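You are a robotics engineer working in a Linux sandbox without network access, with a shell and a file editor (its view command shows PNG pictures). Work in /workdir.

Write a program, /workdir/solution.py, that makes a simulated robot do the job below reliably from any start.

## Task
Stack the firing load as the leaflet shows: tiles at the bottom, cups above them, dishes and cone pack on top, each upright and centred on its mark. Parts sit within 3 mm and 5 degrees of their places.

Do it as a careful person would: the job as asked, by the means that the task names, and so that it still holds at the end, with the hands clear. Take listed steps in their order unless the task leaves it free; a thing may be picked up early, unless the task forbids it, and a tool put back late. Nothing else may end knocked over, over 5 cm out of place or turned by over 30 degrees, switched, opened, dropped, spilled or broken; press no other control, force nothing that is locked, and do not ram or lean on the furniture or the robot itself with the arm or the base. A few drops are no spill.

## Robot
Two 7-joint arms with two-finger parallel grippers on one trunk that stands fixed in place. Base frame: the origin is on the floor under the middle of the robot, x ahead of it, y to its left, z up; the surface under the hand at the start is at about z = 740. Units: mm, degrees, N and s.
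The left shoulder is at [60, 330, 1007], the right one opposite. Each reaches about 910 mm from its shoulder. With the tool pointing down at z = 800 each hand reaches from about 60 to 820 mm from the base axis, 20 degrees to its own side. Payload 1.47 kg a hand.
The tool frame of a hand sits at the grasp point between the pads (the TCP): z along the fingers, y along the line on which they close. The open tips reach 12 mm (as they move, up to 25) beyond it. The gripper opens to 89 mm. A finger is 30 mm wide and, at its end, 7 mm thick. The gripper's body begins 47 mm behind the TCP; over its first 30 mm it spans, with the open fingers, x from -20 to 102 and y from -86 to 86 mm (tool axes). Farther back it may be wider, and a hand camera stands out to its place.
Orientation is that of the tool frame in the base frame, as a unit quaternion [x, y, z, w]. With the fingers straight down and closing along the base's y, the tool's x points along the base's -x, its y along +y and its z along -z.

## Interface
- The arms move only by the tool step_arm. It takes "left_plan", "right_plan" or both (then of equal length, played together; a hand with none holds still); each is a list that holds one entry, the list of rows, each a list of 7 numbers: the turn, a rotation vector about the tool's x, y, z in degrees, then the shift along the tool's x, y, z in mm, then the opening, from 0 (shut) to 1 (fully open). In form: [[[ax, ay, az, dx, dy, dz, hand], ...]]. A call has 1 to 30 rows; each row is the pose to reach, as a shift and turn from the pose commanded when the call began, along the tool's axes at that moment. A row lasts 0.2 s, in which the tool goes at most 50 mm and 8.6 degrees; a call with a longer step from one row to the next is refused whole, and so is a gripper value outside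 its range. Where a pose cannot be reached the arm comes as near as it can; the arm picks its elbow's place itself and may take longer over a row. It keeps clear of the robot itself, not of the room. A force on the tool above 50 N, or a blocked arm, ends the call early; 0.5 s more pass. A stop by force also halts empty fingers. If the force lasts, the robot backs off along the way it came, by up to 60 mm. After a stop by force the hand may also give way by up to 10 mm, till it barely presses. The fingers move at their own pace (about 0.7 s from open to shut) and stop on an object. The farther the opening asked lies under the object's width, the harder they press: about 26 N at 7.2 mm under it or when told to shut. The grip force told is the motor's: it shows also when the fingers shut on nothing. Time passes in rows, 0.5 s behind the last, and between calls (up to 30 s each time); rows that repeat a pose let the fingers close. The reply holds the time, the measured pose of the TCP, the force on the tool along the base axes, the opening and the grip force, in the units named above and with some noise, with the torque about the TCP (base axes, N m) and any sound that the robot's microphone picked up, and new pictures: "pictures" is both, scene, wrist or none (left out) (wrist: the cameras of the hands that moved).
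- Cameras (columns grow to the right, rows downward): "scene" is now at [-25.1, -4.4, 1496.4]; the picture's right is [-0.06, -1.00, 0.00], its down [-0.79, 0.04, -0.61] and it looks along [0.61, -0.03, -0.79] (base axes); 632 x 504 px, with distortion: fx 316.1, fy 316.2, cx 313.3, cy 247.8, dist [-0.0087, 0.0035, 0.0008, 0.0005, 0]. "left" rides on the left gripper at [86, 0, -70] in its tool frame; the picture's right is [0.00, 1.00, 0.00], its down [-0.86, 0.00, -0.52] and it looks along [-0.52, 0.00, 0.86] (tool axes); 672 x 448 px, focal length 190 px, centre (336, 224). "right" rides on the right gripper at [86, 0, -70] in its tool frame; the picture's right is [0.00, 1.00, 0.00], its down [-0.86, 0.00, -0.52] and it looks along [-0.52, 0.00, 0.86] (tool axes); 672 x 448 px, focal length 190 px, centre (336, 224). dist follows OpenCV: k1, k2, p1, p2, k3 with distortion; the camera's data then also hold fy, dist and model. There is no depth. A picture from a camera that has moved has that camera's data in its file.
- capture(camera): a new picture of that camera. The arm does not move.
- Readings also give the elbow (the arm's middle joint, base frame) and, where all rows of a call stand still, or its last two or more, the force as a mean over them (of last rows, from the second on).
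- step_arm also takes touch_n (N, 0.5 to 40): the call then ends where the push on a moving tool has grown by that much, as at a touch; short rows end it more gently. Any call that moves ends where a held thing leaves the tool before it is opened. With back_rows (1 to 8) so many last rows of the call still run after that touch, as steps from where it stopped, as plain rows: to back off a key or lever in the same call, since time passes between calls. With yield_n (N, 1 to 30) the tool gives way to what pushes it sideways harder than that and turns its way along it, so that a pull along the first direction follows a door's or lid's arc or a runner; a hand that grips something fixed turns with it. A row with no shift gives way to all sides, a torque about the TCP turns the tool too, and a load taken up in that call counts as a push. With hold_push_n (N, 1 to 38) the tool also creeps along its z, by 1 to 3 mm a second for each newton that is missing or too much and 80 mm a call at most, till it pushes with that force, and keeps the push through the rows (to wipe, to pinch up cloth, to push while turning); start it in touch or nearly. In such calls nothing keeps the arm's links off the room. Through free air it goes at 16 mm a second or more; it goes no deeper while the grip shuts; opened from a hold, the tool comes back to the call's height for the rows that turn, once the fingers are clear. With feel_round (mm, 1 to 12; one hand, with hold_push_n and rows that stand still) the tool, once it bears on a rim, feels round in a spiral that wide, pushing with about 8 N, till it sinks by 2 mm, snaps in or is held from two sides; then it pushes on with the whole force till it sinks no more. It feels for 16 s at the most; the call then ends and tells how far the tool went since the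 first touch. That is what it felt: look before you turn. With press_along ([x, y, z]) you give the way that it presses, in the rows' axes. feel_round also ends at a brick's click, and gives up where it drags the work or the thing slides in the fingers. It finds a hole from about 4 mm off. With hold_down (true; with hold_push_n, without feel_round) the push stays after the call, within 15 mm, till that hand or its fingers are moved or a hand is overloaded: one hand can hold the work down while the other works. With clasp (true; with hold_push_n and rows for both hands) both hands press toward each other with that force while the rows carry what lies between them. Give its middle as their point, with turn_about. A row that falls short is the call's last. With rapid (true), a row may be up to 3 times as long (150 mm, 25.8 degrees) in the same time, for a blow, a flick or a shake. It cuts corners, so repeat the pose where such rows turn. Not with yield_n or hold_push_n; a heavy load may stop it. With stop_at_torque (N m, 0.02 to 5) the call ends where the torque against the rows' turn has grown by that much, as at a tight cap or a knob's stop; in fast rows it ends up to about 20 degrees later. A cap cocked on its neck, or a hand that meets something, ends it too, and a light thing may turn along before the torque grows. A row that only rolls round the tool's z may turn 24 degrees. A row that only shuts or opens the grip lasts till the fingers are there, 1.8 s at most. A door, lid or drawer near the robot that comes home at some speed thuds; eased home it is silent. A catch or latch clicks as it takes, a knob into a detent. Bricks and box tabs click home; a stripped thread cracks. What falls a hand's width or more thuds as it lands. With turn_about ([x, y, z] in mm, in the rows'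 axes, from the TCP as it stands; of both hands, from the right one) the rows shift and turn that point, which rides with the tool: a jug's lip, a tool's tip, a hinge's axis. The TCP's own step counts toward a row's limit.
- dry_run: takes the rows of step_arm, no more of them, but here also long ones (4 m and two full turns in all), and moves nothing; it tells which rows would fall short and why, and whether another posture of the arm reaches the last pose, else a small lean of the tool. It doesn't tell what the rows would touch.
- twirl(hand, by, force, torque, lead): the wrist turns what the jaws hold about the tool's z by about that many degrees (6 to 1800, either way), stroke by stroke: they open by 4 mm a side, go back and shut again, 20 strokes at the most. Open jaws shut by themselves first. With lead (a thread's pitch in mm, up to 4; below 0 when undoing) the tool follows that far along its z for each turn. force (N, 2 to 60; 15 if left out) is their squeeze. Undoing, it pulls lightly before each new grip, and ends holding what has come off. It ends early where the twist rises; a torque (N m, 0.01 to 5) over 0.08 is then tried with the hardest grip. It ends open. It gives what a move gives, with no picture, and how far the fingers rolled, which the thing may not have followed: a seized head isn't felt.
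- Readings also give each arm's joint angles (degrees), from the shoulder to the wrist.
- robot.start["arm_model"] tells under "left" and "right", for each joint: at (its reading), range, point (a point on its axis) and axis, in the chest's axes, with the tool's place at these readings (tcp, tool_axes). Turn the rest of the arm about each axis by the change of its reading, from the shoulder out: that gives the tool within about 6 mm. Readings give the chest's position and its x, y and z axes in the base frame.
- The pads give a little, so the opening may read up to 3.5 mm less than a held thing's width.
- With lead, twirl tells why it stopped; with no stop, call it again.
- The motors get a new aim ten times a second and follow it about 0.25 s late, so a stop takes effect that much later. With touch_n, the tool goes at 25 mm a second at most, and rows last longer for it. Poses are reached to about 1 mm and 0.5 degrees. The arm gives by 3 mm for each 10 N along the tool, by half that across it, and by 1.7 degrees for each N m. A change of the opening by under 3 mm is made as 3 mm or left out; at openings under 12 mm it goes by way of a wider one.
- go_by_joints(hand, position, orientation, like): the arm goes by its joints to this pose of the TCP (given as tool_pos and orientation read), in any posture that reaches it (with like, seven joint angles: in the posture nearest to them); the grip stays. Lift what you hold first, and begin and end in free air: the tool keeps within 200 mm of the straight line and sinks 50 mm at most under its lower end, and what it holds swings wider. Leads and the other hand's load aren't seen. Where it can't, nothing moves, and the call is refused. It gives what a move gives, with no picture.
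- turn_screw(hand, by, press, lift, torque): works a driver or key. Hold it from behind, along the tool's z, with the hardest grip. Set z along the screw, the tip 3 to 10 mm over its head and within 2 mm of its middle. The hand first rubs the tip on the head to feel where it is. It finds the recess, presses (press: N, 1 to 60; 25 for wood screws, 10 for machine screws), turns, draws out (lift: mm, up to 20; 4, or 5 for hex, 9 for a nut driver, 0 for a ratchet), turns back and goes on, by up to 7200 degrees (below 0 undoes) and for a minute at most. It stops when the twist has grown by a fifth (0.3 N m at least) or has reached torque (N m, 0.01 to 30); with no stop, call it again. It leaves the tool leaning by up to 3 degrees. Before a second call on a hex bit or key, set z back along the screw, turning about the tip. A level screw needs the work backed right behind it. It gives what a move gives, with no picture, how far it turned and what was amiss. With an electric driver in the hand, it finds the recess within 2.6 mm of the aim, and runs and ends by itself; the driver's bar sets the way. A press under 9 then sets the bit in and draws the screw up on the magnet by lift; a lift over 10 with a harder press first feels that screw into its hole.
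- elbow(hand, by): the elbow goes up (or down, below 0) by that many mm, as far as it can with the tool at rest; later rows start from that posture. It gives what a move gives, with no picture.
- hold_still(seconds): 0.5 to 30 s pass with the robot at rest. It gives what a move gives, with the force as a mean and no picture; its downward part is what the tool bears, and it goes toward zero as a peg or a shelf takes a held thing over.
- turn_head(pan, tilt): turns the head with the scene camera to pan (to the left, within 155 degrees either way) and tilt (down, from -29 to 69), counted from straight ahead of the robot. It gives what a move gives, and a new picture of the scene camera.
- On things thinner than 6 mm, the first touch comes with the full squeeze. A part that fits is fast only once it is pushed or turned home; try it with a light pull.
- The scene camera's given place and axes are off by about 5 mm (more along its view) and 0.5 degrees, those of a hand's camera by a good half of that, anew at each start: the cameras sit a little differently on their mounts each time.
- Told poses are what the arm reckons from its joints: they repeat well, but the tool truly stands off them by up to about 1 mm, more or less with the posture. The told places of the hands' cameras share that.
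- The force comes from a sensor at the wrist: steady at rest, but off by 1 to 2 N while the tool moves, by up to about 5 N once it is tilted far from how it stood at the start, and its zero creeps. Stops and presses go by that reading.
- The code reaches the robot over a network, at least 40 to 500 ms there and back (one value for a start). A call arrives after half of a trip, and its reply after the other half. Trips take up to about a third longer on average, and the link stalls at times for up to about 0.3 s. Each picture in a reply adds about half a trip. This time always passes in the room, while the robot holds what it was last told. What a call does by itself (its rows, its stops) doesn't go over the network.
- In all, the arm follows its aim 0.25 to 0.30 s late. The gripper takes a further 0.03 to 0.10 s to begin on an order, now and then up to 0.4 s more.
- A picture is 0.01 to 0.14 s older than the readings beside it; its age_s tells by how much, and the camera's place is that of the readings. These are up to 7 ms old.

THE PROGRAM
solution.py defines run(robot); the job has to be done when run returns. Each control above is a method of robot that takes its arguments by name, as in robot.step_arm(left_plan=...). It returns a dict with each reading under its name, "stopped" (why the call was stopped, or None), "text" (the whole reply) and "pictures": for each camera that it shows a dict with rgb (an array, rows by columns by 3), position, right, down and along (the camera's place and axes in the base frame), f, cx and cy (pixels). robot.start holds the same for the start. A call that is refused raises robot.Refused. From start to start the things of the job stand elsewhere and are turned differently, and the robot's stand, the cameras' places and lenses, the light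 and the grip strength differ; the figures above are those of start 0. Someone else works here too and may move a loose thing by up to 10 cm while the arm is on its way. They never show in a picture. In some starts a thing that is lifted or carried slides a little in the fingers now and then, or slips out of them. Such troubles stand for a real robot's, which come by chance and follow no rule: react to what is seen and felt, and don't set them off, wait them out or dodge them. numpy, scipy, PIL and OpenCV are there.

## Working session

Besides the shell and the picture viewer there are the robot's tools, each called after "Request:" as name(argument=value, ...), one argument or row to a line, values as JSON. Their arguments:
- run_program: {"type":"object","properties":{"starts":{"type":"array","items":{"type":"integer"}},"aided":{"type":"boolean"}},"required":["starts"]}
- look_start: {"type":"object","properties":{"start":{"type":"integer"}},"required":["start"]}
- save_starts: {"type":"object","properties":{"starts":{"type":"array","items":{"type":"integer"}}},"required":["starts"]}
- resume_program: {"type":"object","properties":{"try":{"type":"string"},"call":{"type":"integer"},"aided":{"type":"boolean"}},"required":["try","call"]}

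Start 0 reads:
time: 0.0
left_tool_pos: [445.2, 230.4, 1069.9]
left_orientation: [0.0, 1.0, 0.0, 0.0]
left_wrist_force: [0.0, 0.0, 0.0]
left_wrist_torque: [0.0, 0.0, 0.0]
left_gripper_width: 88.7
left_grasp_force: 0.0
left_joint angles: [66.2, -22.7, -42.4, 115.8, -15.2, 81.7, -151.6]
left_elbow: [60.9, 414.9, 1292.0]
right_tool_pos: [427.7, -177.3, 1033.2]
right_orientation: [0.0, 1.0, 0.0, 0.0]
right_wrist_force: [0.0, 0.0, 0.0]
right_wrist_torque: [0.0, 0.0, 0.0]
right_gripper_width: 88.7
right_grasp_force: 0.1
right_joint angles: [82.0, -26.1, -49.3, 121.4, -20.0, 77.1, -139.6]
right_elbow: [86.2, -432.9, 1285.0]
chest position: [-0.2, 0.0, 1007.0]
chest axes: [[1.0, -0.0002, 0.0], [0.0002, 1.0, 0.0], [0.0, 0.0, 1.0]]
head pan, tilt: [-3.2, 52.2]
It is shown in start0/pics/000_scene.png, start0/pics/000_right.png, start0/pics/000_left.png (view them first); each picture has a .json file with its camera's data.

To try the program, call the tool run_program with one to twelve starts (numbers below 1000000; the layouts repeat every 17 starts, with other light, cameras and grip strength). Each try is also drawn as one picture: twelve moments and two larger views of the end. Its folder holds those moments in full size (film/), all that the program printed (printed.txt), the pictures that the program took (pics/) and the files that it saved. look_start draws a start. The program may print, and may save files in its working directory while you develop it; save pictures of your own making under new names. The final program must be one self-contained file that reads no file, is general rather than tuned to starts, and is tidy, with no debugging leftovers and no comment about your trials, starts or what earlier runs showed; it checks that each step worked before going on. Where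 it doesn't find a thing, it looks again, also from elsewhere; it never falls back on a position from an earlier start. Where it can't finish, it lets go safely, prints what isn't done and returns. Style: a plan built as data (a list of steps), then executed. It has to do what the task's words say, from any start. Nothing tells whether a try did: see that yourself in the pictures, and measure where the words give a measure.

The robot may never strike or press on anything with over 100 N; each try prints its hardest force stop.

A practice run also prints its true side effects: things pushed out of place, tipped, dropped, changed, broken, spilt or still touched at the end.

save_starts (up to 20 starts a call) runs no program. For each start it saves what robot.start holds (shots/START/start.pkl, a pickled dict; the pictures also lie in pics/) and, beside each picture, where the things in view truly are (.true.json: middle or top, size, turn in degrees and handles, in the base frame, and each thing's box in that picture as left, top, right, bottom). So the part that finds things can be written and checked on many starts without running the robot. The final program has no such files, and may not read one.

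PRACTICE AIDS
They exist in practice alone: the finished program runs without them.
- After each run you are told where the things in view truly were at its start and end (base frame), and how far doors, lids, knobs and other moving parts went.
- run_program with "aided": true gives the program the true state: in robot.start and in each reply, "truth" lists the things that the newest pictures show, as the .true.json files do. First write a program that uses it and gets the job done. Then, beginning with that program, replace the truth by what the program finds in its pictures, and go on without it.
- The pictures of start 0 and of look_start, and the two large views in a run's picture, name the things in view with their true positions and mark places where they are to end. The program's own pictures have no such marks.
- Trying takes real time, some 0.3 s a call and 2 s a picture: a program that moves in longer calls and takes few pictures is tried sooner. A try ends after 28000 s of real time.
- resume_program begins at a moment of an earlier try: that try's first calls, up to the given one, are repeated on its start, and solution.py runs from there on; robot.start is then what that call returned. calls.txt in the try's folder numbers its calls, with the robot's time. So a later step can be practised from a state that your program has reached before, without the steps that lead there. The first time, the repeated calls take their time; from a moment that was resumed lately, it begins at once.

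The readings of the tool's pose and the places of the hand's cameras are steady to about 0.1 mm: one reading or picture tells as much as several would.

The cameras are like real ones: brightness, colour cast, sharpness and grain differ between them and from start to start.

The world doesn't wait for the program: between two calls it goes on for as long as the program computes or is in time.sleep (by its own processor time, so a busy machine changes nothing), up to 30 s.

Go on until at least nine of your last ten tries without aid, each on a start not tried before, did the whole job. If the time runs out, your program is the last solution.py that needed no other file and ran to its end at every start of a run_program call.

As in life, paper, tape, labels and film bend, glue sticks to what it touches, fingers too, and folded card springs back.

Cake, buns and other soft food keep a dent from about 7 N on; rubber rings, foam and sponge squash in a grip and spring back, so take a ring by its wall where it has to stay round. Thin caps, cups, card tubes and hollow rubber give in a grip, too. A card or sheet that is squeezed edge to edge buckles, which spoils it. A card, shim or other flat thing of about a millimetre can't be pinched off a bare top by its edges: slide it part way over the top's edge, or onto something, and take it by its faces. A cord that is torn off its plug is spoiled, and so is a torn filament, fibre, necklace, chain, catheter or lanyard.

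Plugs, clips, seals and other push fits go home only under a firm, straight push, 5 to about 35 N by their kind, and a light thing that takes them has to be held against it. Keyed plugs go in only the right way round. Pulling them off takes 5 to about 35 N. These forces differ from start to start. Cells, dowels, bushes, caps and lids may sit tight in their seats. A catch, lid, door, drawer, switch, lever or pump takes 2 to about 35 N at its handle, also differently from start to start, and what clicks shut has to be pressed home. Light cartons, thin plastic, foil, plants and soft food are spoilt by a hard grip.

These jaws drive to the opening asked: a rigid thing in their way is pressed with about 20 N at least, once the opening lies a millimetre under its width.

```bash
cd /workdir; ls -laR . | head -50; cat start0/pics/*.json; nproc; free -g; python3 -V
```

```text
.:
total 16
drwxr-xr-x  4 agent agent 4096 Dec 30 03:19 .
drwxr-xr-x 22 root  root  4096 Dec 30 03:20 ..
drwxr-xr-x  2 agent agent 4096 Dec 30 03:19 pics
drwxr-xr-x  3 agent agent 4096 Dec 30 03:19 start0

./pics:
total 8
drwxr-xr-x 2 agent agent 4096 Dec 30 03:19 .
drwxr-xr-x 4 agent agent 4096 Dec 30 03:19 ..

./start0:
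total 12
drwxr-xr-x 3 agent agent 4096 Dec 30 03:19 .
drwxr-xr-x 4 agent agent 4096 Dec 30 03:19 ..
drwxr-xr-x 2 agent agent 4096 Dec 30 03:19 pics

./start0/pics:
total 1192
drwxr-xr-x 2 agent agent   4096 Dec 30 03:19 .
drwxr-xr-x 3 agent agent   4096 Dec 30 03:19 ..
-rw-r--r-- 1 agent agent    195 Jan  1  1970 000_left.json
-rw-r--r-- 1 agent agent 387162 Jan  1  1970 000_left.png
-rw-r--r-- 1 agent agent    195 Jan  1  1970 000_right.json
-rw-r--r-- 1 agent agent 408472 Jan  1  1970 000_right.png
-rw-r--r-- 1 agent agent    274 Jan  1  1970 000_scene.json
-rw-r--r-- 1 agent agent 400632 Jan  1  1970 000_scene.png
{"position": [359.0, 230.7, 1139.8], "right": [0.0003, 1.0, -0.0002], "down": [0.8564, -0.0002, 0.5163], "along": [0.5163, -0.0004, -0.8564], "f": 189.5, "cx": 336.0, "cy": 224.0, "age_s": 0.041}{"position": [341.6, -177.6, 1103.8], "right": [0.0008, 1.0, 0.0001], "down": [0.8559, -0.0007, 0.5172], "along": [0.5172, -0.0003, -0.8559], "f": 189.5, "cx": 336.0, "cy": 224.0, "age_s": 0.025}{"position": [-25.1, -4.4, 1496.4], "right": [-0.0568, -0.9984, 0.0], "down": [-0.7891, 0.0449, -0.6127], "along": [0.6117, -0.0348, -0.7903], "f": 316.1, "cx": 313.3, "cy": 247.8, "fy": 316.2, "dist": [-0.0087, 0.0035, 0.0008, 0.0005, 0], "model": "radial", "age_s": 0.046}2
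               total        used        free      shared  buff/cache   available
Mem:               3           0           3           0           0           3
Swap:              0           0           0
Python 3.13.15
```

View /workdir/start0/pics/000_scene.png

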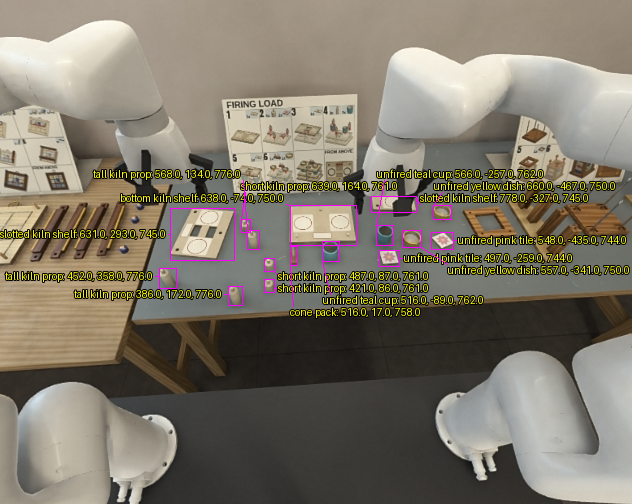

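View /workdir/start0/pics/000_right.png

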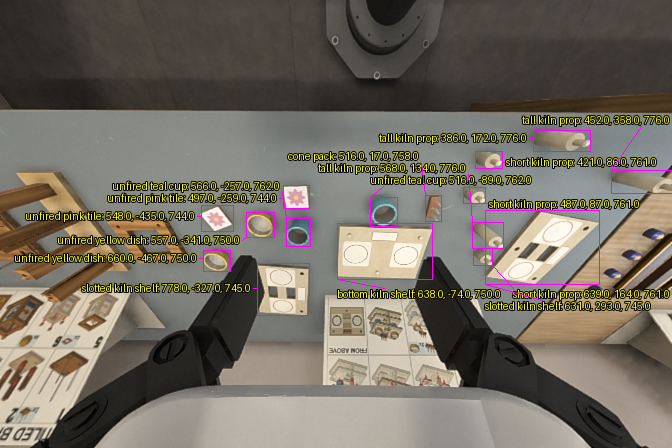

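View /workdir/start0/pics/000_left.png

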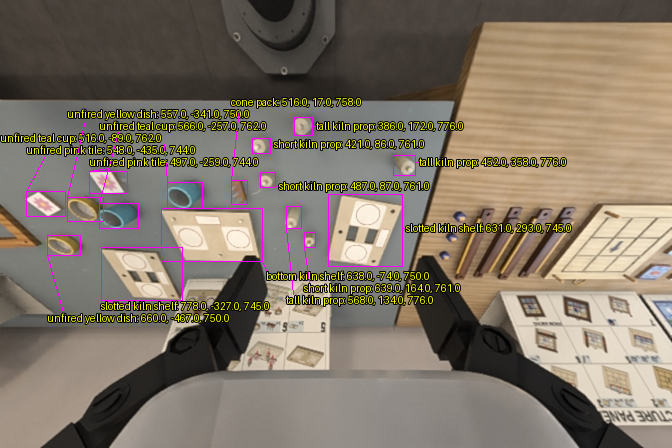

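Request:
save_starts(
  starts=[0,1,2,3,4,5,6,7,8,9,10,11,12,13,14,15,16],
)

```text
shots/0: start.pkl, pics/000_scene.true.json, pics/000_right.true.json, pics/000_left.true.json
shots/1: start.pkl, pics/000_scene.true.json, pics/000_right.true.json, pics/000_left.true.json
shots/2: start.pkl, pics/000_scene.true.json, pics/000_right.true.json, pics/000_left.true.json
shots/3: start.pkl, pics/000_scene.true.json, pics/000_right.true.json, pics/000_left.true.json
shots/4: start.pkl, pics/000_scene.true.json, pics/000_right.true.json, pics/000_left.true.json
shots/5: start.pkl, pics/000_scene.true.json, pics/000_right.true.json, pics/000_left.true.json
shots/6: start.pkl, pics/000_scene.true.json, pics/000_right.true.json, pics/000_left.true.json
shots/7: start.pkl, pics/000_scene.true.json, pics/000_right.true.json, pics/000_left.true.json
shots/8: start.pkl, pics/000_scene.true.json, pics/000_right.true.json, pics/000_left.true.json
shots/9: start.pkl, pics/000_scene.true.json, pics/000_right.true.json, pics/000_left.true.json
shots/10: start.pkl, pics/000_scene.true.json, pics/000_right.true.json, pics/000_left.true.json
shots/11: start.pkl, pics/000_scene.true.json, pics/000_right.true.json, pics/000_left.true.json
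shots/12: start.pkl, pics/000_scene.true.json, pics/000_right.true.json, pics/000_left.true.json
shots/13: start.pkl, pics/000_scene.true.json, pics/000_right.true.json, pics/000_left.true.json
shots/14: start.pkl, pics/000_scene.true.json, pics/000_right.true.json, pics/000_left.true.json
shots/15: start.pkl, pics/000_scene.true.json, pics/000_right.true.json, pics/000_left.true.json
shots/16: start.pkl, pics/000_scene.true.json, pics/000_right.true.json, pics/000_left.true.json
```

Request:
look_start(
  start=1,
)

```text
time: 0.0
left_tool_pos: [421.0, 191.9, 1007.3]
left_orientation: [0.0, 1.0, 0.0, 0.0]
left_wrist_force: [0.0, 0.0, 0.0]
left_wrist_torque: [0.0, 0.0, 0.0]
left_gripper_width: 88.9
left_grasp_force: 0.0
left_joint angles: [88.7, -34.7, -55.0, 126.4, -28.5, 76.9, -133.9]
left_elbow: [100.0, 473.2, 1264.9]
right_tool_pos: [437.2, -151.7, 1036.6]
right_orientation: [0.0, 1.0, 0.0, 0.0]
right_wrist_force: [0.0, 0.0, 0.0]
right_wrist_torque: [0.0, 0.0, 0.0]
right_gripper_width: 88.9
right_grasp_force: 0.0
right_joint angles: [82.1, -19.6, -49.2, 117.7, -15.2, 75.8, -141.6]
right_elbow: [90.1, -401.2, 1294.9]
chest position: [-0.1, -0.2, 1007.1]
chest axes: [[1.0, 0.0, 0.0], [0.0, 1.0, 0.0], [0.0, 0.0, 1.0]]
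head pan, tilt: [-4.1, 55.4]
pictures: runs/002_start1/pics/000_scene.png, runs/002_start1/pics/000_right.png, runs/002_start1/pics/000_left.png
```

```bash
cd /workdir; cat shots/0/pics/000_scene.true.json; echo; ls shots/0 shots/0/pics; python3 -c "
import pickle
d=pickle.load(open('shots/0/start.pkl','rb'))
for k,v in d.items():
    if k=='pictures':
        for c,p in v.items(): print(c,{a:(b if a!='rgb' else b.shape) for a,b in p.items()})
    else: print(k,':',v)
"; pip list 2>/dev/null
```

```text
{"time_s": 0.0, "things": [{"name": "bottom kiln shelf", "centre": [638.0, -74.0, 750.0], "size": [200.0, 150.0, 20.0], "yaw": 88.0, "tilt": 0, "foot_top_z": [740.0, 760.0], "box": [290, 205, 356, 245]}, {"name": "unfired pink tile", "centre": [497.0, -259.0, 744.0], "size": [46.0, 46.0, 9.0], "yaw": 92.0, "tilt": 0, "foot_top_z": [740.0, 749.0], "box": [379, 250, 399, 266]}, {"name": "unfired pink tile", "centre": [548.0, -435.0, 744.0], "size": [46.0, 46.0, 9.0], "yaw": -68.0, "tilt": 0, "foot_top_z": [740.0, 749.0], "box": [431, 232, 453, 249]}, {"name": "short kiln prop", "centre": [639.0, 164.0, 761.0], "size": [24.0, 24.0, 42.0], "yaw": 167.0, "tilt": 0, "foot_top_z": [740.0, 782.0], "box": [241, 219, 250, 232]}, {"name": "short kiln prop", "centre": [487.0, 87.0, 761.0], "size": [24.0, 24.0, 42.0], "yaw": -170.0, "tilt": 0, "foot_top_z": [740.0, 782.0], "box": [264, 258, 274, 271]}, {"name": "short kiln prop", "centre": [421.0, 86.0, 761.0], "size": [24.0, 24.0, 42.0], "yaw": -56.0, "tilt": 0, "foot_top_z": [740.0, 782.0], "box": [264, 279, 274, 292]}, {"name": "slotted kiln shelf", "centre": [631.0, 293.0, 745.0], "size": [190.0, 140.0, 10.0], "yaw": -11.0, "tilt": 0, "foot_top_z": [740.0, 750.0], "box": [170, 208, 234, 260]}, {"name": "unfired teal cup", "centre":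 [516.0, -89.0, 762.0], "size": [46.0, 46.0, 44.0], "yaw": -83.0, "tilt": 0, "foot_top_z": [740.0, 784.0], "box": [322, 241, 339, 261]}, {"name": "unfired teal cup", "centre": [566.0, -257.0, 762.0], "size": [46.0, 46.0, 44.0], "yaw": 107.0, "tilt": 0, "foot_top_z": [740.0, 784.0], "box": [376, 225, 393, 245]}, {"name": "tall kiln prop", "centre": [386.0, 172.0, 776.0], "size": [24.0, 24.0, 72.0], "yaw": -58.0, "tilt": 0, "foot_top_z": [740.0, 812.0], "box": [228, 286, 242, 305]}, {"name": "tall kiln prop", "centre": [452.0, 358.0, 776.0], "size": [24.0, 24.0, 72.0], "yaw": 141.0, "tilt": 0, "foot_top_z": [740.0, 812.0], "box": [159, 268, 176, 288]}, {"name": "tall kiln prop", "centre": [568.0, 134.0, 776.0], "size": [24.0, 24.0, 72.0], "yaw": -58.0, "tilt": 0, "foot_top_z": [740.0, 812.0], "box": [247, 230, 259, 249]}, {"name": "slotted kiln shelf", "centre": [778.0, -327.0, 745.0], "size": [190.0, 140.0, 10.0], "yaw": -5.0, "tilt": 0, "foot_top_z": [740.0, 750.0], "box": [371, 196, 416, 212]}, {"name": "unfired yellow dish", "centre": [557.0, -341.0, 750.0], "size": [54.0, 54.0, 20.0], "yaw": -26.0, "tilt": 0, "foot_top_z": [740.0, 760.0], "box": [402, 230, 421, 247]}, {"name": "unfired yellow dish", "centre": [660.0, -467.0, 750.0], "size": [54.0, 54.0, 20.0], "yaw": -46.0, "tilt": 0, "foot_top_z": [740.0, 760.0], "box": [433, 205, 451, 219]}, {"name": "cone pack", "centre": [516.0, 17.0, 758.0], "size": [48.0, 18.0, 36.0], "yaw": 1.0, "tilt": 0, "foot_top_z": [740.0, 776.0], "box": [290, 246, 297, 265]}]}
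shots/0:
pics
start.pkl

shots/0/pics:
000_left.json
000_left.png
000_left.true.json
000_right.json
000_right.png
000_right.true.json
000_scene.json
000_scene.png
000_scene.true.json
stopped : None
text : time: 0.0
left_tool_pos: [445.2, 230.4, 1069.9]
left_orientation: [0.0, 1.0, 0.0, 0.0]
left_wrist_force: [0.0, 0.0, 0.0]
left_wrist_torque: [0.0, 0.0, 0.0]
left_gripper_width: 88.7
left_grasp_force: 0.0
left_joint angles: [66.2, -22.7, -42.4, 115.8, -15.2, 81.7, -151.6]
left_elbow: [60.9, 414.9, 1292.0]
right_tool_pos: [427.7, -177.3, 1033.2]
right_orientation: [0.0, 1.0, 0.0, 0.0]
right_wrist_force: [0.0, 0.0, 0.0]
right_wrist_torque: [0.0, 0.0, 0.0]
right_gripper_width: 88.7
right_grasp_force: 0.1
right_joint angles: [82.0, -26.1, -49.3, 121.4, -20.0, 77.1, -139.6]
right_elbow: [86.2, -432.9, 1285.0]
chest position: [-0.2, 0.0, 1007.0]
chest axes: [[1.0, -0.0002, 0.0], [0.0002, 1.0, 0.0], [0.0, 0.0, 1.0]]
head pan, tilt: [-3.2, 52.2]
time : 0.0
left_tool_pos : [445.2, 230.4, 1069.9]
left_orientation : [0.0, 1.0, 0.0, 0.0]
left_wrist_force : [0.0, 0.0, 0.0]
left_wrist_torque : [0.0, 0.0, 0.0]
left_gripper_width : 88.7
left_grasp_force : 0.0
left_joint angles : [66.2, -22.7, -42.4, 115.8, -15.2, 81.7, -151.6]
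left_elbow : [60.9, 414.9, 1292.0]
right_tool_pos : [427.7, -177.3, 1033.2]
right_orientation : [0.0, 1.0, 0.0, 0.0]
right_wrist_force : [0.0, 0.0, 0.0]
right_wrist_torque : [0.0, 0.0, 0.0]
right_gripper_width : 88.7
right_grasp_force : 0.1
right_joint angles : [82.0, -26.1, -49.3, 121.4, -20.0, 77.1, -139.6]
right_elbow : [86.2, -432.9, 1285.0]
chest position : [-0.2, 0.0, 1007.0]
chest axes : [[1.0, -0.0002, 0.0], [0.0002, 1.0, 0.0], [0.0, 0.0, 1.0]]
head pan, tilt : [-3.2, 52.2]
scene {'position': array([ -25.1,   -4.4, 1496.4]), 'right': array([-0.0568, -0.9984,  0.    ]), 'down': array([-0.7891,  0.0449, -0.6127]), 'along': array([ 0.6117, -0.0348, -0.7903]), 'f': 316.1, 'cx': 313.3, 'cy': 247.8, 'fy': 316.2, 'dist': array([-0.0087,  0.0035,  0.0008,  0.0005,  0.    ]), 'model': 'radial', 'age_s': 0.046, 'rgb': (504, 632, 3)}
right {'position': array([ 341.6, -177.6, 1103.8]), 'right': array([8.e-04, 1.e+00, 1.e-04]), 'down': array([ 8.559e-01, -7.000e-04,  5.172e-01]), 'along': array([ 5.172e-01, -3.000e-04, -8.559e-01]), 'f': 189.5, 'cx': 336.0, 'cy': 224.0, 'age_s': 0.025, 'rgb': (448, 672, 3)}
left {'position': array([ 359. ,  230.7, 1139.8]), 'right': array([ 3.e-04,  1.e+00, -2.e-04]), 'down': array([ 8.564e-01, -2.000e-04,  5.163e-01]), 'along': array([ 5.163e-01, -4.000e-04, -8.564e-01]), 'f': 189.5, 'cx': 336.0, 'cy': 224.0, 'age_s': 0.041, 'rgb': (448, 672, 3)}
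arm_model : {'left': {'at': [66.21, -22.72, -42.36, 115.82, -15.22, 81.68, -151.59], 'range': [[-175.0, 175.0], [-116.0, 118.0], [-175.0, 175.0], [-3.0, 181.0], [-175.0, 175.0], [-95.0, 178.0], [-175.0, 175.0]], 'point': [[60.0, 330.0, 0.0], [60.0, 330.0, 0.0], [14.4, 433.5, 270.3], [61.2, 415.1, 285.3], [378.5, 266.6, 309.6], [378.5, 266.6, 309.6], [445.3, 230.4, 212.6]], 'axis': [[0.0, 0.0, -1.0], [0.9151, 0.4033, 0.0], [0.1558, -0.3534, -0.9224], [0.4256, 0.8667, -0.2602], [-0.8703, 0.4708, 0.1448], [0.4757, 0.8796, -0.0005], [0.0003, 0.0004, 1.0]], 'slides': [False, False, False, False, False, False, False], 'tcp': [445.2, 230.3, 62.8], 'tool_axes': [[-1.0, -0.0001, 0.0003], [-0.0001, 1.0, -0.0004], [-0.0003, -0.0004, -1.0]]}, 'right': {'at': [81.99, -26.12, -49.32, 121.37, -20.03, 77.12, -139.61], 'range': [[-175.0, 175.0], [-116.0, 118.0], [-175.0, 175.0], [-3.0, 181.0], [-175.0, 175.0], [-95.0, 178.0], [-175.0, 175.0]], 'point': [[60.0, -330.0, 0.0], [60.0, -330.0, 0.0], [42.0, -457.7, 263.1], [85.7, -432.9, 278.1], [369.7, -226.3, 273.0], [369.7, -226.3, 273.0], [427.6, -177.1, 176.0]], 'axis': [[0.0, 0.0, 1.0], [-0.9902, 0.1394, 0.0], [-0.0614, -0.436, 0.8979], [-0.5505, 0.7651, 0.3339], [0.7428, 0.6315, -0.2223], [-0.6477, 0.7619, -0.0001], [0.0005, 0.0002, -1.0]], 'slides': [False, False, False, False, False, False, False], 'tcp': [427.7, -177.0, 26.2], 'tool_axes': [[-1.0, 0.0003, -0.0005], [0.0003, 1.0, 0.0002], [0.0005, 0.0002, -1.0]]}}
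```

View /workdir/runs/002_start1/pics/000_scene.png

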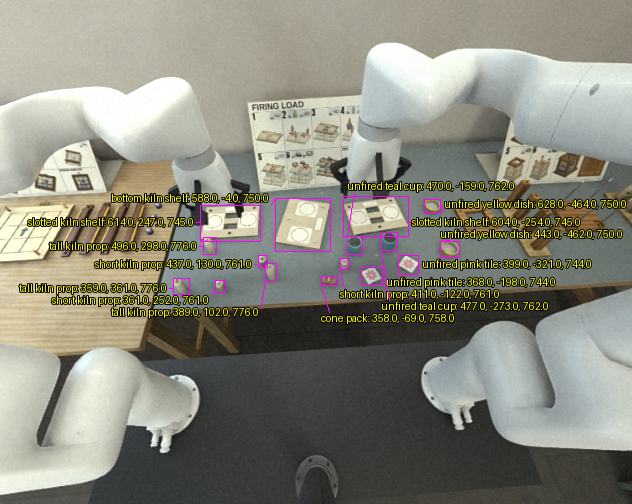

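```bash
cd /workdir; mkdir -p dev; cat > dev/lay.py <<'E'
import json,glob,pickle,numpy as np,cv2
def truth(s):
    T={}
    for c in ['scene','left','right']:
        for t in json.load(open(f'shots/{s}/pics/000_{c}.true.json'))['things']:
            T[(t['name'],tuple(t['centre']))]=t
    return sorted(T.values(),key=lambda t:t['name'])
if __name__=='__main__':
  tiles=[]
  for s in range(17):
    T=truth(s)
    print('---',s,len(T))
    for t in T: print('  ',t['name'],t['centre'],t['size'],t['yaw'],t['tilt'], [k for k in t if k not in('name','centre','size','yaw','tilt','foot_top_z','box')] or '')
E
python3 dev/lay.py | head -330
```

```text
--- 0 16
   bottom kiln shelf [638.0, -74.0, 750.0] [200.0, 150.0, 20.0] 88.0 0 
   cone pack [516.0, 17.0, 758.0] [48.0, 18.0, 36.0] 1.0 0 
   short kiln prop [639.0, 164.0, 761.0] [24.0, 24.0, 42.0] 167.0 0 
   short kiln prop [487.0, 87.0, 761.0] [24.0, 24.0, 42.0] -170.0 0 
   short kiln prop [421.0, 86.0, 761.0] [24.0, 24.0, 42.0] -56.0 0 
   slotted kiln shelf [631.0, 293.0, 745.0] [190.0, 140.0, 10.0] -11.0 0 
   slotted kiln shelf [778.0, -327.0, 745.0] [190.0, 140.0, 10.0] -5.0 0 
   tall kiln prop [386.0, 172.0, 776.0] [24.0, 24.0, 72.0] -58.0 0 
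   tall kiln prop [452.0, 358.0, 776.0] [24.0, 24.0, 72.0] 141.0 0 
   tall kiln prop [568.0, 134.0, 776.0] [24.0, 24.0, 72.0] -58.0 0 
   unfired pink tile [497.0, -259.0, 744.0] [46.0, 46.0, 9.0] 92.0 0 
   unfired pink tile [548.0, -435.0, 744.0] [46.0, 46.0, 9.0] -68.0 0 
   unfired teal cup [516.0, -89.0, 762.0] [46.0, 46.0, 44.0] -83.0 0 
   unfired teal cup [566.0, -257.0, 762.0] [46.0, 46.0, 44.0] 107.0 0 
   unfired yellow dish [557.0, -341.0, 750.0] [54.0, 54.0, 20.0] -26.0 0 
   unfired yellow dish [660.0, -467.0, 750.0] [54.0, 54.0, 20.0] -46.0 0 
--- 1 16
   bottom kiln shelf [588.0, -4.0, 750.0] [200.0, 150.0, 20.0] 165.0 0 
   cone pack [358.0, -69.0, 758.0] [48.0, 18.0, 36.0] 78.0 0 
   short kiln prop [411.0, -122.0, 761.0] [24.0, 24.0, 42.0] 126.0 0 
   short kiln prop [361.0, 252.0, 761.0] [24.0, 24.0, 42.0] -103.0 0 
   short kiln prop [437.0, 130.0, 761.0] [24.0, 24.0, 42.0] -65.0 0 
   slotted kiln shelf [614.0, 247.0, 745.0] [190.0, 140.0, 10.0] -90.0 0 
   slotted kiln shelf [604.0, -254.0, 745.0] [190.0, 140.0, 10.0] -83.0 0 
   tall kiln prop [496.0, 298.0, 776.0] [24.0, 24.0, 72.0] -167.0 0 
   tall kiln prop [359.0, 361.0, 776.0] [24.0, 24.0, 72.0] -82.0 0 
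   tall kiln prop [389.0, 102.0, 776.0] [24.0, 24.0, 72.0] -169.0 0 
   unfired pink tile [368.0, -198.0, 744.0] [46.0, 46.0, 9.0] 21.0 0 
   unfired pink tile [399.0, -321.0, 744.0] [46.0, 46.0, 9.0] -132.0 0 
   unfired teal cup [470.0, -159.0, 762.0] [46.0, 46.0, 44.0] -100.0 0 
   unfired teal cup [477.0, -273.0, 762.0] [46.0, 46.0, 44.0] -91.0 0 
   unfired yellow dish [443.0, -462.0, 750.0] [54.0, 54.0, 20.0] 45.0 0 
   unfired yellow dish [628.0, -464.0, 750.0] [54.0, 54.0, 20.0] -158.0 0 
--- 2 16
   bottom kiln shelf [655.0, 102.0, 750.0] [200.0, 150.0, 20.0] 80.0 0 
   cone pack [457.0, 17.0, 758.0] [48.0, 18.0, 36.0] -63.0 0 
   short kiln prop [493.0, 229.0, 761.0] [24.0, 24.0, 42.0] 54.0 0 
   short kiln prop [454.0, 96.0, 761.0] [24.0, 24.0, 42.0] 167.0 0 
   short kiln prop [491.0, 408.0, 761.0] [24.0, 24.0, 42.0] 161.0 0 
   slotted kiln shelf [666.0, 356.0, 745.0] [190.0, 140.0, 10.0] -83.0 0 
   slotted kiln shelf [663.0, -142.0, 745.0] [190.0, 140.0, 10.0] -87.0 0 
   tall kiln prop [384.0, 266.0, 776.0] [24.0, 24.0, 72.0] 112.0 0 
   tall kiln prop [527.0, 80.0, 776.0] [24.0, 24.0, 72.0] -15.0 0 
   tall kiln prop [510.0, 318.0, 776.0] [24.0, 24.0, 72.0] -103.0 0 
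   unfired pink tile [414.0, -77.0, 744.0] [46.0, 46.0, 9.0] 156.0 0 
   unfired pink tile [425.0, -191.0, 744.0] [46.0, 46.0, 9.0] -20.0 0 
   unfired teal cup [497.0, -81.0, 762.0] [46.0, 46.0, 44.0] 26.0 0 
   unfired teal cup [524.0, -186.0, 762.0] [46.0, 46.0, 44.0] 129.0 0 
   unfired yellow dish [404.0, -358.0, 750.0] [54.0, 54.0, 20.0] 77.0 0 
   unfired yellow dish [569.0, -329.0, 750.0] [54.0, 54.0, 20.0] -125.0 0 
--- 3 16
   bottom kiln shelf [640.0, -93.0, 750.0] [200.0, 150.0, 20.0] -91.0 0 
   cone pack [527.0, 77.0, 758.0] [48.0, 18.0, 36.0] 8.0 0 
   short kiln prop [459.0, -100.0, 761.0] [24.0, 24.0, 42.0] 117.0 0 
   short kiln prop [522.0, 213.0, 761.0] [24.0, 24.0, 42.0] 75.0 0 
   short kiln prop [542.0, 136.0, 761.0] [24.0, 24.0, 42.0] 125.0 0 
   slotted kiln shelf [712.0, 210.0, 745.0] [190.0, 140.0, 10.0] -76.0 0 
   slotted kiln shelf [702.0, -314.0, 745.0] [190.0, 140.0, 10.0] -99.0 0 
   tall kiln prop [513.0, 321.0, 776.0] [24.0, 24.0, 72.0] 166.0 0 
   tall kiln prop [474.0, 136.0, 776.0] [24.0, 24.0, 72.0] -24.0 0 
   tall kiln prop [510.0, -37.0, 776.0] [24.0, 24.0, 72.0] -25.0 0 
   unfired pink tile [483.0, -241.0, 744.0] [46.0, 46.0, 9.0] 88.0 0 
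   unfired pink tile [448.0, -311.0, 744.0] [46.0, 46.0, 9.0] -96.0 0 
   unfired teal cup [520.0, -154.0, 762.0] [46.0, 46.0, 44.0] -80.0 0 
   unfired teal cup [569.0, -298.0, 762.0] [46.0, 46.0, 44.0] -110.0 0 
   unfired yellow dish [492.0, -422.0, 750.0] [54.0, 54.0, 20.0] -85.0 0 
   unfired yellow dish [576.0, -392.0, 750.0] [54.0, 54.0, 20.0] -90.0 0 
--- 4 16
   bottom kiln shelf [632.0, 173.0, 750.0] [200.0, 150.0, 20.0] -77.0 0 
   cone pack [451.0, 115.0, 758.0] [48.0, 18.0, 36.0] 19.0 0 
   short kiln prop [486.0, 260.0, 761.0] [24.0, 24.0, 42.0] -102.0 0 
   short kiln prop [424.0, 275.0, 761.0] [24.0, 24.0, 42.0] 96.0 0 
   short kiln prop [558.0, 436.0, 761.0] [24.0, 24.0, 42.0] -21.0 0 
   slotted kiln shelf [680.0, 436.0, 745.0] [190.0, 140.0, 10.0] 90.0 0 
   slotted kiln shelf [686.0, -182.0, 745.0] [190.0, 140.0, 10.0] -11.0 0 
   tall kiln prop [386.0, 324.0, 776.0] [24.0, 24.0, 72.0] 89.0 0 
   tall kiln prop [473.0, 203.0, 776.0] [24.0, 24.0, 72.0] -125.0 0 
   tall kiln prop [500.0, 359.0, 776.0] [24.0, 24.0, 72.0] -78.0 0 
   unfired pink tile [448.0, -11.0, 744.0] [46.0, 46.0, 9.0] -96.0 0 
   unfired pink tile [376.0, -160.0, 744.0] [46.0, 46.0, 9.0] 170.0 0 
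   unfired teal cup [520.0, 12.0, 762.0] [46.0, 46.0, 44.0] 18.0 0 
   unfired teal cup [459.0, -128.0, 762.0] [46.0, 46.0, 44.0] 33.0 0 
   unfired yellow dish [407.0, -261.0, 750.0] [54.0, 54.0, 20.0] 154.0 0 
   unfired yellow dish [512.0, -235.0, 750.0] [54.0, 54.0, 20.0] -180.0 0 
--- 5 16
   bottom kiln shelf [511.0, -67.0, 750.0] [200.0, 150.0, 20.0] -167.0 0 
   cone pack [325.0, -141.0, 758.0] [48.0, 18.0, 36.0] 177.0 0 
   short kiln prop [335.0, -85.0, 761.0] [24.0, 24.0, 42.0] -120.0 0 
   short kiln prop [468.0, 60.0, 761.0] [24.0, 24.0, 42.0] -130.0 0 
   short kiln prop [346.0, 51.0, 761.0] [24.0, 24.0, 42.0] 167.0 0 
   slotted kiln shelf [696.0, 269.0, 745.0] [190.0, 140.0, 10.0] 0.0 0 
   slotted kiln shelf [625.0, -311.0, 745.0] [190.0, 140.0, 10.0] -90.0 0 
   tall kiln prop [503.0, 166.0, 776.0] [24.0, 24.0, 72.0] 51.0 0 
   tall kiln prop [615.0, 66.0, 776.0] [24.0, 24.0, 72.0] -131.0 0 
   tall kiln prop [550.0, 255.0, 776.0] [24.0, 24.0, 72.0] -159.0 0 
   unfired pink tile [353.0, -228.0, 744.0] [46.0, 46.0, 9.0] 36.0 0 
   unfired pink tile [501.0, -358.0, 744.0] [46.0, 46.0, 9.0] 23.0 0 
   unfired teal cup [447.0, -217.0, 762.0] [46.0, 46.0, 44.0] -64.0 0 
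   unfired teal cup [385.0, -306.0, 762.0] [46.0, 46.0, 44.0] 104.0 0 
   unfired yellow dish [423.0, -474.0, 750.0] [54.0, 54.0, 20.0] 30.0 0 
   unfired yellow dish [523.0, -513.0, 750.0] [54.0, 54.0, 20.0] -44.0 0 
--- 6 16
   bottom kiln shelf [596.0, 23.0, 750.0] [200.0, 150.0, 20.0] -8.0 0 
   cone pack [427.0, -22.0, 758.0] [48.0, 18.0, 36.0] 94.0 0 
   short kiln prop [441.0, 274.0, 761.0] [24.0, 24.0, 42.0] 142.0 0 
   short kiln prop [392.0, 232.0, 761.0] [24.0, 24.0, 42.0] -15.0 0 
   short kiln prop [342.0, 254.0, 761.0] [24.0, 24.0, 42.0] -38.0 0 
   slotted kiln shelf [606.0, 258.0, 745.0] [190.0, 140.0, 10.0] -91.0 0 
   slotted kiln shelf [649.0, -308.0, 745.0] [190.0, 140.0, 10.0] -177.0 0 
   tall kiln prop [412.0, 71.0, 776.0] [24.0, 24.0, 72.0] 150.0 0 
   tall kiln prop [439.0, 151.0, 776.0] [24.0, 24.0, 72.0] 75.0 0 
   tall kiln prop [448.0, 399.0, 776.0] [24.0, 24.0, 72.0] -158.0 0 
   unfired pink tile [384.0, -135.0, 744.0] [46.0, 46.0, 9.0] -83.0 0 
   unfired pink tile [353.0, -215.0, 744.0] [46.0, 46.0, 9.0] 176.0 0 
   unfired teal cup [622.0, -123.0, 762.0] [46.0, 46.0, 44.0] 82.0 0 
   unfired teal cup [457.0, -128.0, 762.0] [46.0, 46.0, 44.0] -120.0 0 
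   unfired yellow dish [430.0, -260.0, 750.0] [54.0, 54.0, 20.0] 112.0 0 
   unfired yellow dish [396.0, -393.0, 750.0] [54.0, 54.0, 20.0] -25.0 0 
--- 7 16
   bottom kiln shelf [622.0, 31.0, 750.0] [200.0, 150.0, 20.0] 83.0 0 
   cone pack [402.0, -112.0, 758.0] [48.0, 18.0, 36.0] -5.0 0 
   short kiln prop [474.0, 110.0, 761.0] [24.0, 24.0, 42.0] -88.0 0 
   short kiln prop [433.0, 10.0, 761.0] [24.0, 24.0, 42.0] -117.0 0 
   short kiln prop [492.0, 4.0, 761.0] [24.0, 24.0, 42.0] -161.0 0 
   slotted kiln shelf [648.0, 261.0, 745.0] [190.0, 140.0, 10.0] 169.0 0 
   slotted kiln shelf [664.0, -221.0, 745.0] [190.0, 140.0, 10.0] -84.0 0 
   tall kiln prop [423.0, -50.0, 776.0] [24.0, 24.0, 72.0] 64.0 0 
   tall kiln prop [484.0, 187.0, 776.0] [24.0, 24.0, 72.0] -107.0 0 
   tall kiln prop [424.0, 91.0, 776.0] [24.0, 24.0, 72.0] -20.0 0 
   unfired pink tile [461.0, -174.0, 744.0] [46.0, 46.0, 9.0] 96.0 0 
   unfired pink tile [415.0, -253.0, 744.0] [46.0, 46.0, 9.0] 22.0 0 
   unfired teal cup [530.0, -150.0, 762.0] [46.0, 46.0, 44.0] -89.0 0 
   unfired teal cup [523.0, -290.0, 762.0] [46.0, 46.0, 44.0] -90.0 0 
   unfired yellow dish [542.0, -475.0, 750.0] [54.0, 54.0, 20.0] 85.0 0 
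   unfired yellow dish [512.0, -368.0, 750.0] [54.0, 54.0, 20.0] -134.0 0 
--- 8 16
   bottom kiln shelf [580.0, -2.0, 750.0] [200.0, 150.0, 20.0] -91.0 0 
   cone pack [432.0, 78.0, 758.0] [48.0, 18.0, 36.0] 93.0 0 
   short kiln prop [374.0, -96.0, 761.0] [24.0, 24.0, 42.0] -26.0 0 
   short kiln prop [414.0, 276.0, 761.0] [24.0, 24.0, 42.0] -8.0 0 
   short kiln prop [505.0, 139.0, 761.0] [24.0, 24.0, 42.0] 11.0 0 
   slotted kiln shelf [557.0, 292.0, 745.0] [190.0, 140.0, 10.0] 53.0 0 
   slotted kiln shelf [664.0, -365.0, 745.0] [190.0, 140.0, 10.0] 100.0 0 
   tall kiln prop [393.0, 136.0, 776.0] [24.0, 24.0, 72.0] -108.0 0 
   tall kiln prop [540.0, -202.0, 776.0] [24.0, 24.0, 72.0] -46.0 0 
   tall kiln prop [371.0, 46.0, 776.0] [24.0, 24.0, 72.0] 68.0 0 
   unfired pink tile [352.0, -164.0, 744.0] [46.0, 46.0, 9.0] -8.0 0 
   unfired pink tile [354.0, -277.0, 744.0] [46.0, 46.0, 9.0] 12.0 0 
   unfired teal cup [467.0, -171.0, 762.0] [46.0, 46.0, 44.0] -142.0 0 
   unfired teal cup [481.0, -276.0, 762.0] [46.0, 46.0, 44.0] -126.0 0 
   unfired yellow dish [440.0, -458.0, 750.0] [54.0, 54.0, 20.0] -145.0 0 
   unfired yellow dish [530.0, -387.0, 750.0] [54.0, 54.0, 20.0] -78.0 0 
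--- 9 16
   bottom kiln shelf [594.0, 67.0, 750.0] [200.0, 150.0, 20.0] -174.0 0 
   cone pack [391.0, -40.0, 758.0] [48.0, 18.0, 36.0] 9.0 0 
   short kiln prop [643.0, -107.0, 761.0] [24.0, 24.0, 42.0] 106.0 0 
   short kiln prop [530.0, 203.0, 761.0] [24.0, 24.0, 42.0] -147.0 0 
   short kiln prop [406.0, 171.0, 761.0] [24.0, 24.0, 42.0] 32.0 0 
   slotted kiln shelf [651.0, 306.0, 745.0] [190.0, 140.0, 10.0] 91.0 0 
   slotted kiln shelf [679.0, -286.0, 745.0] [190.0, 140.0, 10.0] 88.0 0 
   tall kiln prop [619.0, -53.0, 776.0] [24.0, 24.0, 72.0] -10.0 0 
   tall kiln prop [472.0, -74.0, 776.0] [24.0, 24.0, 72.0] -57.0 0 
   tall kiln prop [456.0, 118.0, 776.0] [24.0, 24.0, 72.0] 76.0 0 
   unfired pink tile [420.0, -177.0, 744.0] [46.0, 46.0, 9.0] 47.0 0 
   unfired pink tile [408.0, -265.0, 744.0] [46.0, 46.0, 9.0] 43.0 0 
   unfired teal cup [529.0, -152.0, 762.0] [46.0, 46.0, 44.0] -120.0 0 
   unfired teal cup [545.0, -275.0, 762.0] [46.0, 46.0, 44.0] -127.0 0 
   unfired yellow dish [407.0, -427.0, 750.0] [54.0, 54.0, 20.0] 88.0 0 
   unfired yellow dish [497.0, -401.0, 750.0] [54.0, 54.0, 20.0] 52.0 0 
--- 10 16
   bottom kiln shelf [578.0, 84.0, 750.0] [200.0, 150.0, 20.0] -91.0 0 
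   cone pack [389.0, 183.0, 758.0] [48.0, 18.0, 36.0] 31.0 0 
   short kiln prop [428.0, 370.0, 761.0] [24.0, 24.0, 42.0] 131.0 0 
   short kiln prop [465.0, 178.0, 761.0] [24.0, 24.0, 42.0] -131.0 0 
   short kiln prop [350.0, 242.0, 761.0] [24.0, 24.0, 42.0] 107.0 0 
   slotted kiln shelf [603.0, 289.0, 745.0] [190.0, 140.0, 10.0] -180.0 0 
   slotted kiln shelf [604.0, -195.0, 745.0] [190.0, 140.0, 10.0] -90.0 0 
   tall kiln prop [371.0, 459.0, 776.0] [24.0, 24.0, 72.0] 152.0 0 
   tall kiln prop [393.0, 305.0, 776.0] [24.0, 24.0, 72.0] 39.0 0 
   tall kiln prop [398.0, 256.0, 776.0] [24.0, 24.0, 72.0] 127.0 0 
   unfired pink tile [393.0, 19.0, 744.0] [46.0, 46.0, 9.0] -55.0 0 
   unfired pink tile [377.0, -86.0, 744.0] [46.0, 46.0, 9.0] 107.0 0 
   unfired teal cup [454.0, -71.0, 762.0] [46.0, 46.0, 44.0] 50.0 0 
   unfired teal cup [450.0, -183.0, 762.0] [46.0, 46.0, 44.0] 103.0 0 
   unfired yellow dish [357.0, -234.0, 750.0] [54.0, 54.0, 20.0] -18.0 0 
   unfired yellow dish [455.0, -323.0, 750.0] [54.0, 54.0, 20.0] 144.0 0 
--- 11 16
   bottom kiln shelf [598.0, 55.0, 750.0] [200.0, 150.0, 20.0] -108.0 0 
   cone pack [432.0, -41.0, 758.0] [48.0, 18.0, 36.0] 90.0 0 
   short kiln prop [407.0, 164.0, 761.0] [24.0, 24.0, 42.0] -78.0 0 
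   short kiln prop [602.0, 224.0, 761.0] [24.0, 24.0, 42.0] 157.0 0 
   short kiln prop [447.0, 71.0, 761.0] [24.0, 24.0, 42.0] -62.0 0 
   slotted kiln shelf [673.0, 350.0, 745.0] [190.0, 140.0, 10.0] 164.0 0 
   slotted kiln shelf [683.0, -319.0, 745.0] [190.0, 140.0, 10.0] -36.0 0 
   tall kiln prop [499.0, 426.0, 776.0] [24.0, 24.0, 72.0] 91.0 0 
   tall kiln prop [523.0, 332.0, 776.0] [24.0, 24.0, 72.0] -168.0 0 
   tall kiln prop [394.0, 56.0, 776.0] [24.0, 24.0, 72.0] -19.0 0 
   unfired pink tile [436.0, -145.0, 744.0] [46.0, 46.0, 9.0] -141.0 0 
   unfired pink tile [429.0, -246.0, 744.0] [46.0, 46.0, 9.0] -131.0 0 
   unfired teal cup [645.0, -141.0, 762.0] [46.0, 46.0, 44.0] -116.0 0 
   unfired teal cup [531.0, -151.0, 762.0] [46.0, 46.0, 44.0] -90.0 0 
   unfired yellow dish [497.0, -392.0, 750.0] [54.0, 54.0, 20.0] 151.0 0 
   unfired yellow dish [504.0, -238.0, 750.0] [54.0, 54.0, 20.0] -89.0 0 
--- 12 16
   bottom kiln shelf [612.0, 9.0, 750.0] [200.0, 150.0, 20.0] -98.0 0 
   cone pack [426.0, -187.0, 758.0] [48.0, 18.0, 36.0] 154.0 0 
   short kiln prop [416.0, 127.0, 761.0] [24.0, 24.0, 42.0] 105.0 0 
   short kiln prop [427.0, 220.0, 761.0] [24.0, 24.0, 42.0] -145.0 0 
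   short kiln prop [537.0, 367.0, 761.0] [24.0, 24.0, 42.0] -93.0 0 
   slotted kiln shelf [631.0, 252.0, 745.0] [190.0, 140.0, 10.0] -8.0 0 
   slotted kiln shelf [704.0, -401.0, 745.0] [190.0, 140.0, 10.0] -85.0 0 
   tall kiln prop [410.0, 280.0, 776.0] [24.0, 24.0, 72.0] 5.0 0 
   tall kiln prop [475.0, -77.0, 776.0] [24.0, 24.0, 72.0] -172.0 0 
   tall kiln prop [452.0, -13.0, 776.0] [24.0, 24.0, 72.0] -26.0 0 
   unfired pink tile [528.0, -306.0, 744.0] [46.0, 46.0, 9.0] 5.0 0 
   unfired pink tile [440.0, -297.0, 744.0] [46.0, 46.0, 9.0] -31.0 0 
   unfired teal cup [609.0, -240.0, 762.0] [46.0, 46.0, 44.0] -104.0 0 
   unfired teal cup [522.0, -172.0, 762.0] [46.0, 46.0, 44.0] -119.0 0 
   unfired yellow dish [400.0, -465.0, 750.0] [54.0, 54.0, 20.0] -108.0 0 
   unfired yellow dish [535.0, -443.0, 750.0] [54.0, 54.0, 20.0] 19.0 0 
--- 13 16
   bottom kiln shelf [659.0, -20.0, 750.0] [200.0, 150.0, 20.0] -90.0 0 
   cone pack [551.0, 182.0, 758.0] [48.0, 18.0, 36.0] 55.0 0 
   short kiln prop [430.0, 161.0, 761.0] [24.0, 24.0, 42.0] -164.0 0 
   short kiln prop [530.0, 254.0, 761.0] [24.0, 24.0, 42.0] -158.0 0 
   short kiln prop [443.0, 326.0, 761.0] [24.0, 24.0, 42.0] -77.0 0 
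   slotted kiln shelf [697.0, 275.0, 745.0] [190.0, 140.0, 10.0] -84.0 0 
   slotted kiln shelf [800.0, -335.0, 745.0] [190.0, 140.0, 10.0] 2.0 0 
   tall kiln prop [546.0, 32.0, 776.0] [24.0, 24.0, 72.0] 113.0 0 
   tall kiln prop [473.0, 241.0, 776.0] [24.0, 24.0, 72.0] -10.0 0 
   tall kiln prop [692.0, 111.0, 776.0] [24.0, 24.0, 72.0] 77.0 0 
   unfired pink tile [507.0, -27.0, 744.0] [46.0, 46.0, 9.0] -77.0 0 
   unfired pink tile [541.0, -110.0, 744.0] [46.0, 46.0, 9.0] 167.0 0 
   unfired teal cup [651.0, -206.0, 762.0] [46.0, 46.0, 44.0] -95.0 0 
   unfired teal cup [573.0, -214.0, 762.0] [46.0, 46.0, 44.0] -95.0 0 
   unfired yellow dish [476.0, -318.0, 750.0] [54.0, 54.0, 20.0] 165.0 0 
   unfired yellow dish [612.0, -312.0, 750.0] [54.0, 54.0, 20.0] -79.0 0 
--- 14 16
   bottom kiln shelf [655.0, 23.0, 750.0] [200.0, 150.0, 20.0] 86.0 0 
   cone pack [522.0, -3.0, 758.0] [48.0, 18.0, 36.0] 30.0 0 
   short kiln prop [495.0, 54.0, 761.0] [24.0, 24.0, 42.0] 75.0 0 
   short kiln prop [787.0, 47.0, 761.0] [24.0, 24.0, 42.0] 16.0 0 
   short kiln prop [456.0, 279.0, 761.0] [24.0, 24.0, 42.0] -112.0 0 
   slotted kiln shelf [601.0, 286.0, 745.0] [190.0, 140.0, 10.0] 8.0 0 
   slotted kiln shelf [724.0, -300.0, 745.0] [190.0, 140.0, 10.0] -87.0 0 
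   tall kiln prop [747.0, 246.0, 776.0] [24.0, 24.0, 72.0] 54.0 0 
   tall kiln prop [537.0, 119.0, 776.0] [24.0, 24.0, 72.0] -163.0 0 
   tall kiln prop [436.0, 200.0, 776.0] [24.0, 24.0, 72.0] 9.0 0 
   unfired pink tile [488.0, -99.0, 744.0] [46.0, 46.0, 9.0] -75.0 0 
   unfired pink tile [559.0, -140.0, 744.0] [46.0, 46.0, 9.0] -82.0 0 
   unfired teal cup [659.0, -147.0, 762.0] [46.0, 46.0, 44.0] -92.0 0 
   unfired teal cup [573.0, -211.0, 762.0] [46.0, 46.0, 44.0] -175.0 0 
   unfired yellow dish [482.0, -309.0, 750.0] [54.0, 54.0, 20.0] 22.0 0 
   unfired yellow dish [570.0, -317.0, 750.0] [54.0, 54.0, 20.0] -72.0 0 
--- 15 16
   bottom kiln shelf [699.0, -31.0, 750.0] [200.0, 150.0, 20.0] 175.0 0 
   cone pack [476.0, -92.0, 758.0] [48.0, 18.0, 36.0] -119.0 0 
   short kiln prop [529.0, 359.0, 761.0] [24.0, 24.0, 42.0] -89.0 0 
   short kiln prop [453.0, 165.0, 761.0] [24.0, 24.0, 42.0] 160.0 0 
   short kiln prop [524.0, 130.0, 761.0] [24.0, 24.0, 42.0] -139.0 0 
   slotted kiln shelf [683.0, 272.0, 745.0] [190.0, 140.0, 10.0] 179.0 0 
   slotted kiln shelf [708.0, -363.0, 745.0] [190.0, 140.0, 10.0] 176.0 0 
   tall kiln prop [763.0, 107.0, 776.0] [24.0, 24.0, 72.0] 35.0 0 
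   tall kiln prop [500.0, 26.0, 776.0] [24.0, 24.0, 72.0] -65.0 0 
   tall kiln prop [537.0, -84.0, 776.0] [24.0, 24.0, 72.0] 142.0 0 
   unfired pink tile [471.0, -190.0, 744.0] [46.0, 46.0, 9.0] -134.0 0 
   unfired pink tile [465.0, -297.0, 744.0] [46.0, 46.0, 9.0] -131.0 0 
   unfired teal cup [602.0, -190.0, 762.0] [46.0, 46.0, 44.0] -20.0 0 
   unfired teal cup [543.0, -303.0, 762.0] [46.0, 46.0, 44.0] 82.0 0 
   unfired yellow dish [428.0, -387.0, 750.0] [54.0, 54.0, 20.0] -92.0 0 
   unfired yellow dish [518.0, -396.0, 750.0] [54.0, 54.0, 20.0] -72.0 0 
--- 16 16
   bottom kiln shelf [550.0, 43.0, 750.0] [200.0, 150.0, 20.0] -92.0 0 
   cone pack [428.0, 23.0, 758.0] [48.0, 18.0, 36.0] -141.0 0 
   short kiln prop [482.0, 236.0, 761.0] [24.0, 24.0, 42.0] 128.0 0 
   short kiln prop [431.0, 231.0, 761.0] [24.0, 24.0, 42.0] -56.0 0 
   short kiln prop [432.0, 149.0, 761.0] [24.0, 24.0, 42.0] 38.0 0 
   slotted kiln shelf [601.0, 306.0, 745.0] [190.0, 140.0, 10.0] -92.0 0 
   slotted kiln shelf [692.0, -325.0, 745.0] [190.0, 140.0, 10.0] 80.0 0 
   tall kiln prop [600.0, -112.0, 776.0] [24.0, 24.0, 72.0] -22.0 0 
   tall kiln prop [411.0, 384.0, 776.0] [24.0, 24.0, 72.0] 60.0 0 
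   tall kiln prop [345.0, 262.0, 776.0] [24.0, 24.0, 72.0] 133.0 0 
   unfired pink tile [355.0, 25.0, 744.0] [46.0, 46.0, 9.0] -56.0 0 
   unfired pink tile [358.0, -170.0, 744.0] [46.0, 46.0, 9.0] -67.0 0 
   unfired teal cup [507.0, -112.0, 762.0] [46.0, 46.0, 44.0] -117.0 0 
   unfired teal cup [555.0, -241.0, 762.0] [46.0, 46.0, 44.0] -95.0 0 
   unfired yellow dish [363.0, -365.0, 750.0] [54.0, 54.0, 20.0] -139.0 0 
   unfired yellow dish [479.0, -266.0, 750.0] [54.0, 54.0, 20.0] -70.0 0 
```

```bash
cd /workdir; python3 -c "
import cv2
im=cv2.imread('shots/0/pics/000_scene.png')
cv2.imwrite('dev/a.png',cv2.resize(im[80:320,140:480],None,fx=4,fy=4,interpolation=cv2.INTER_CUBIC))
"
```

```text
(no output)
```

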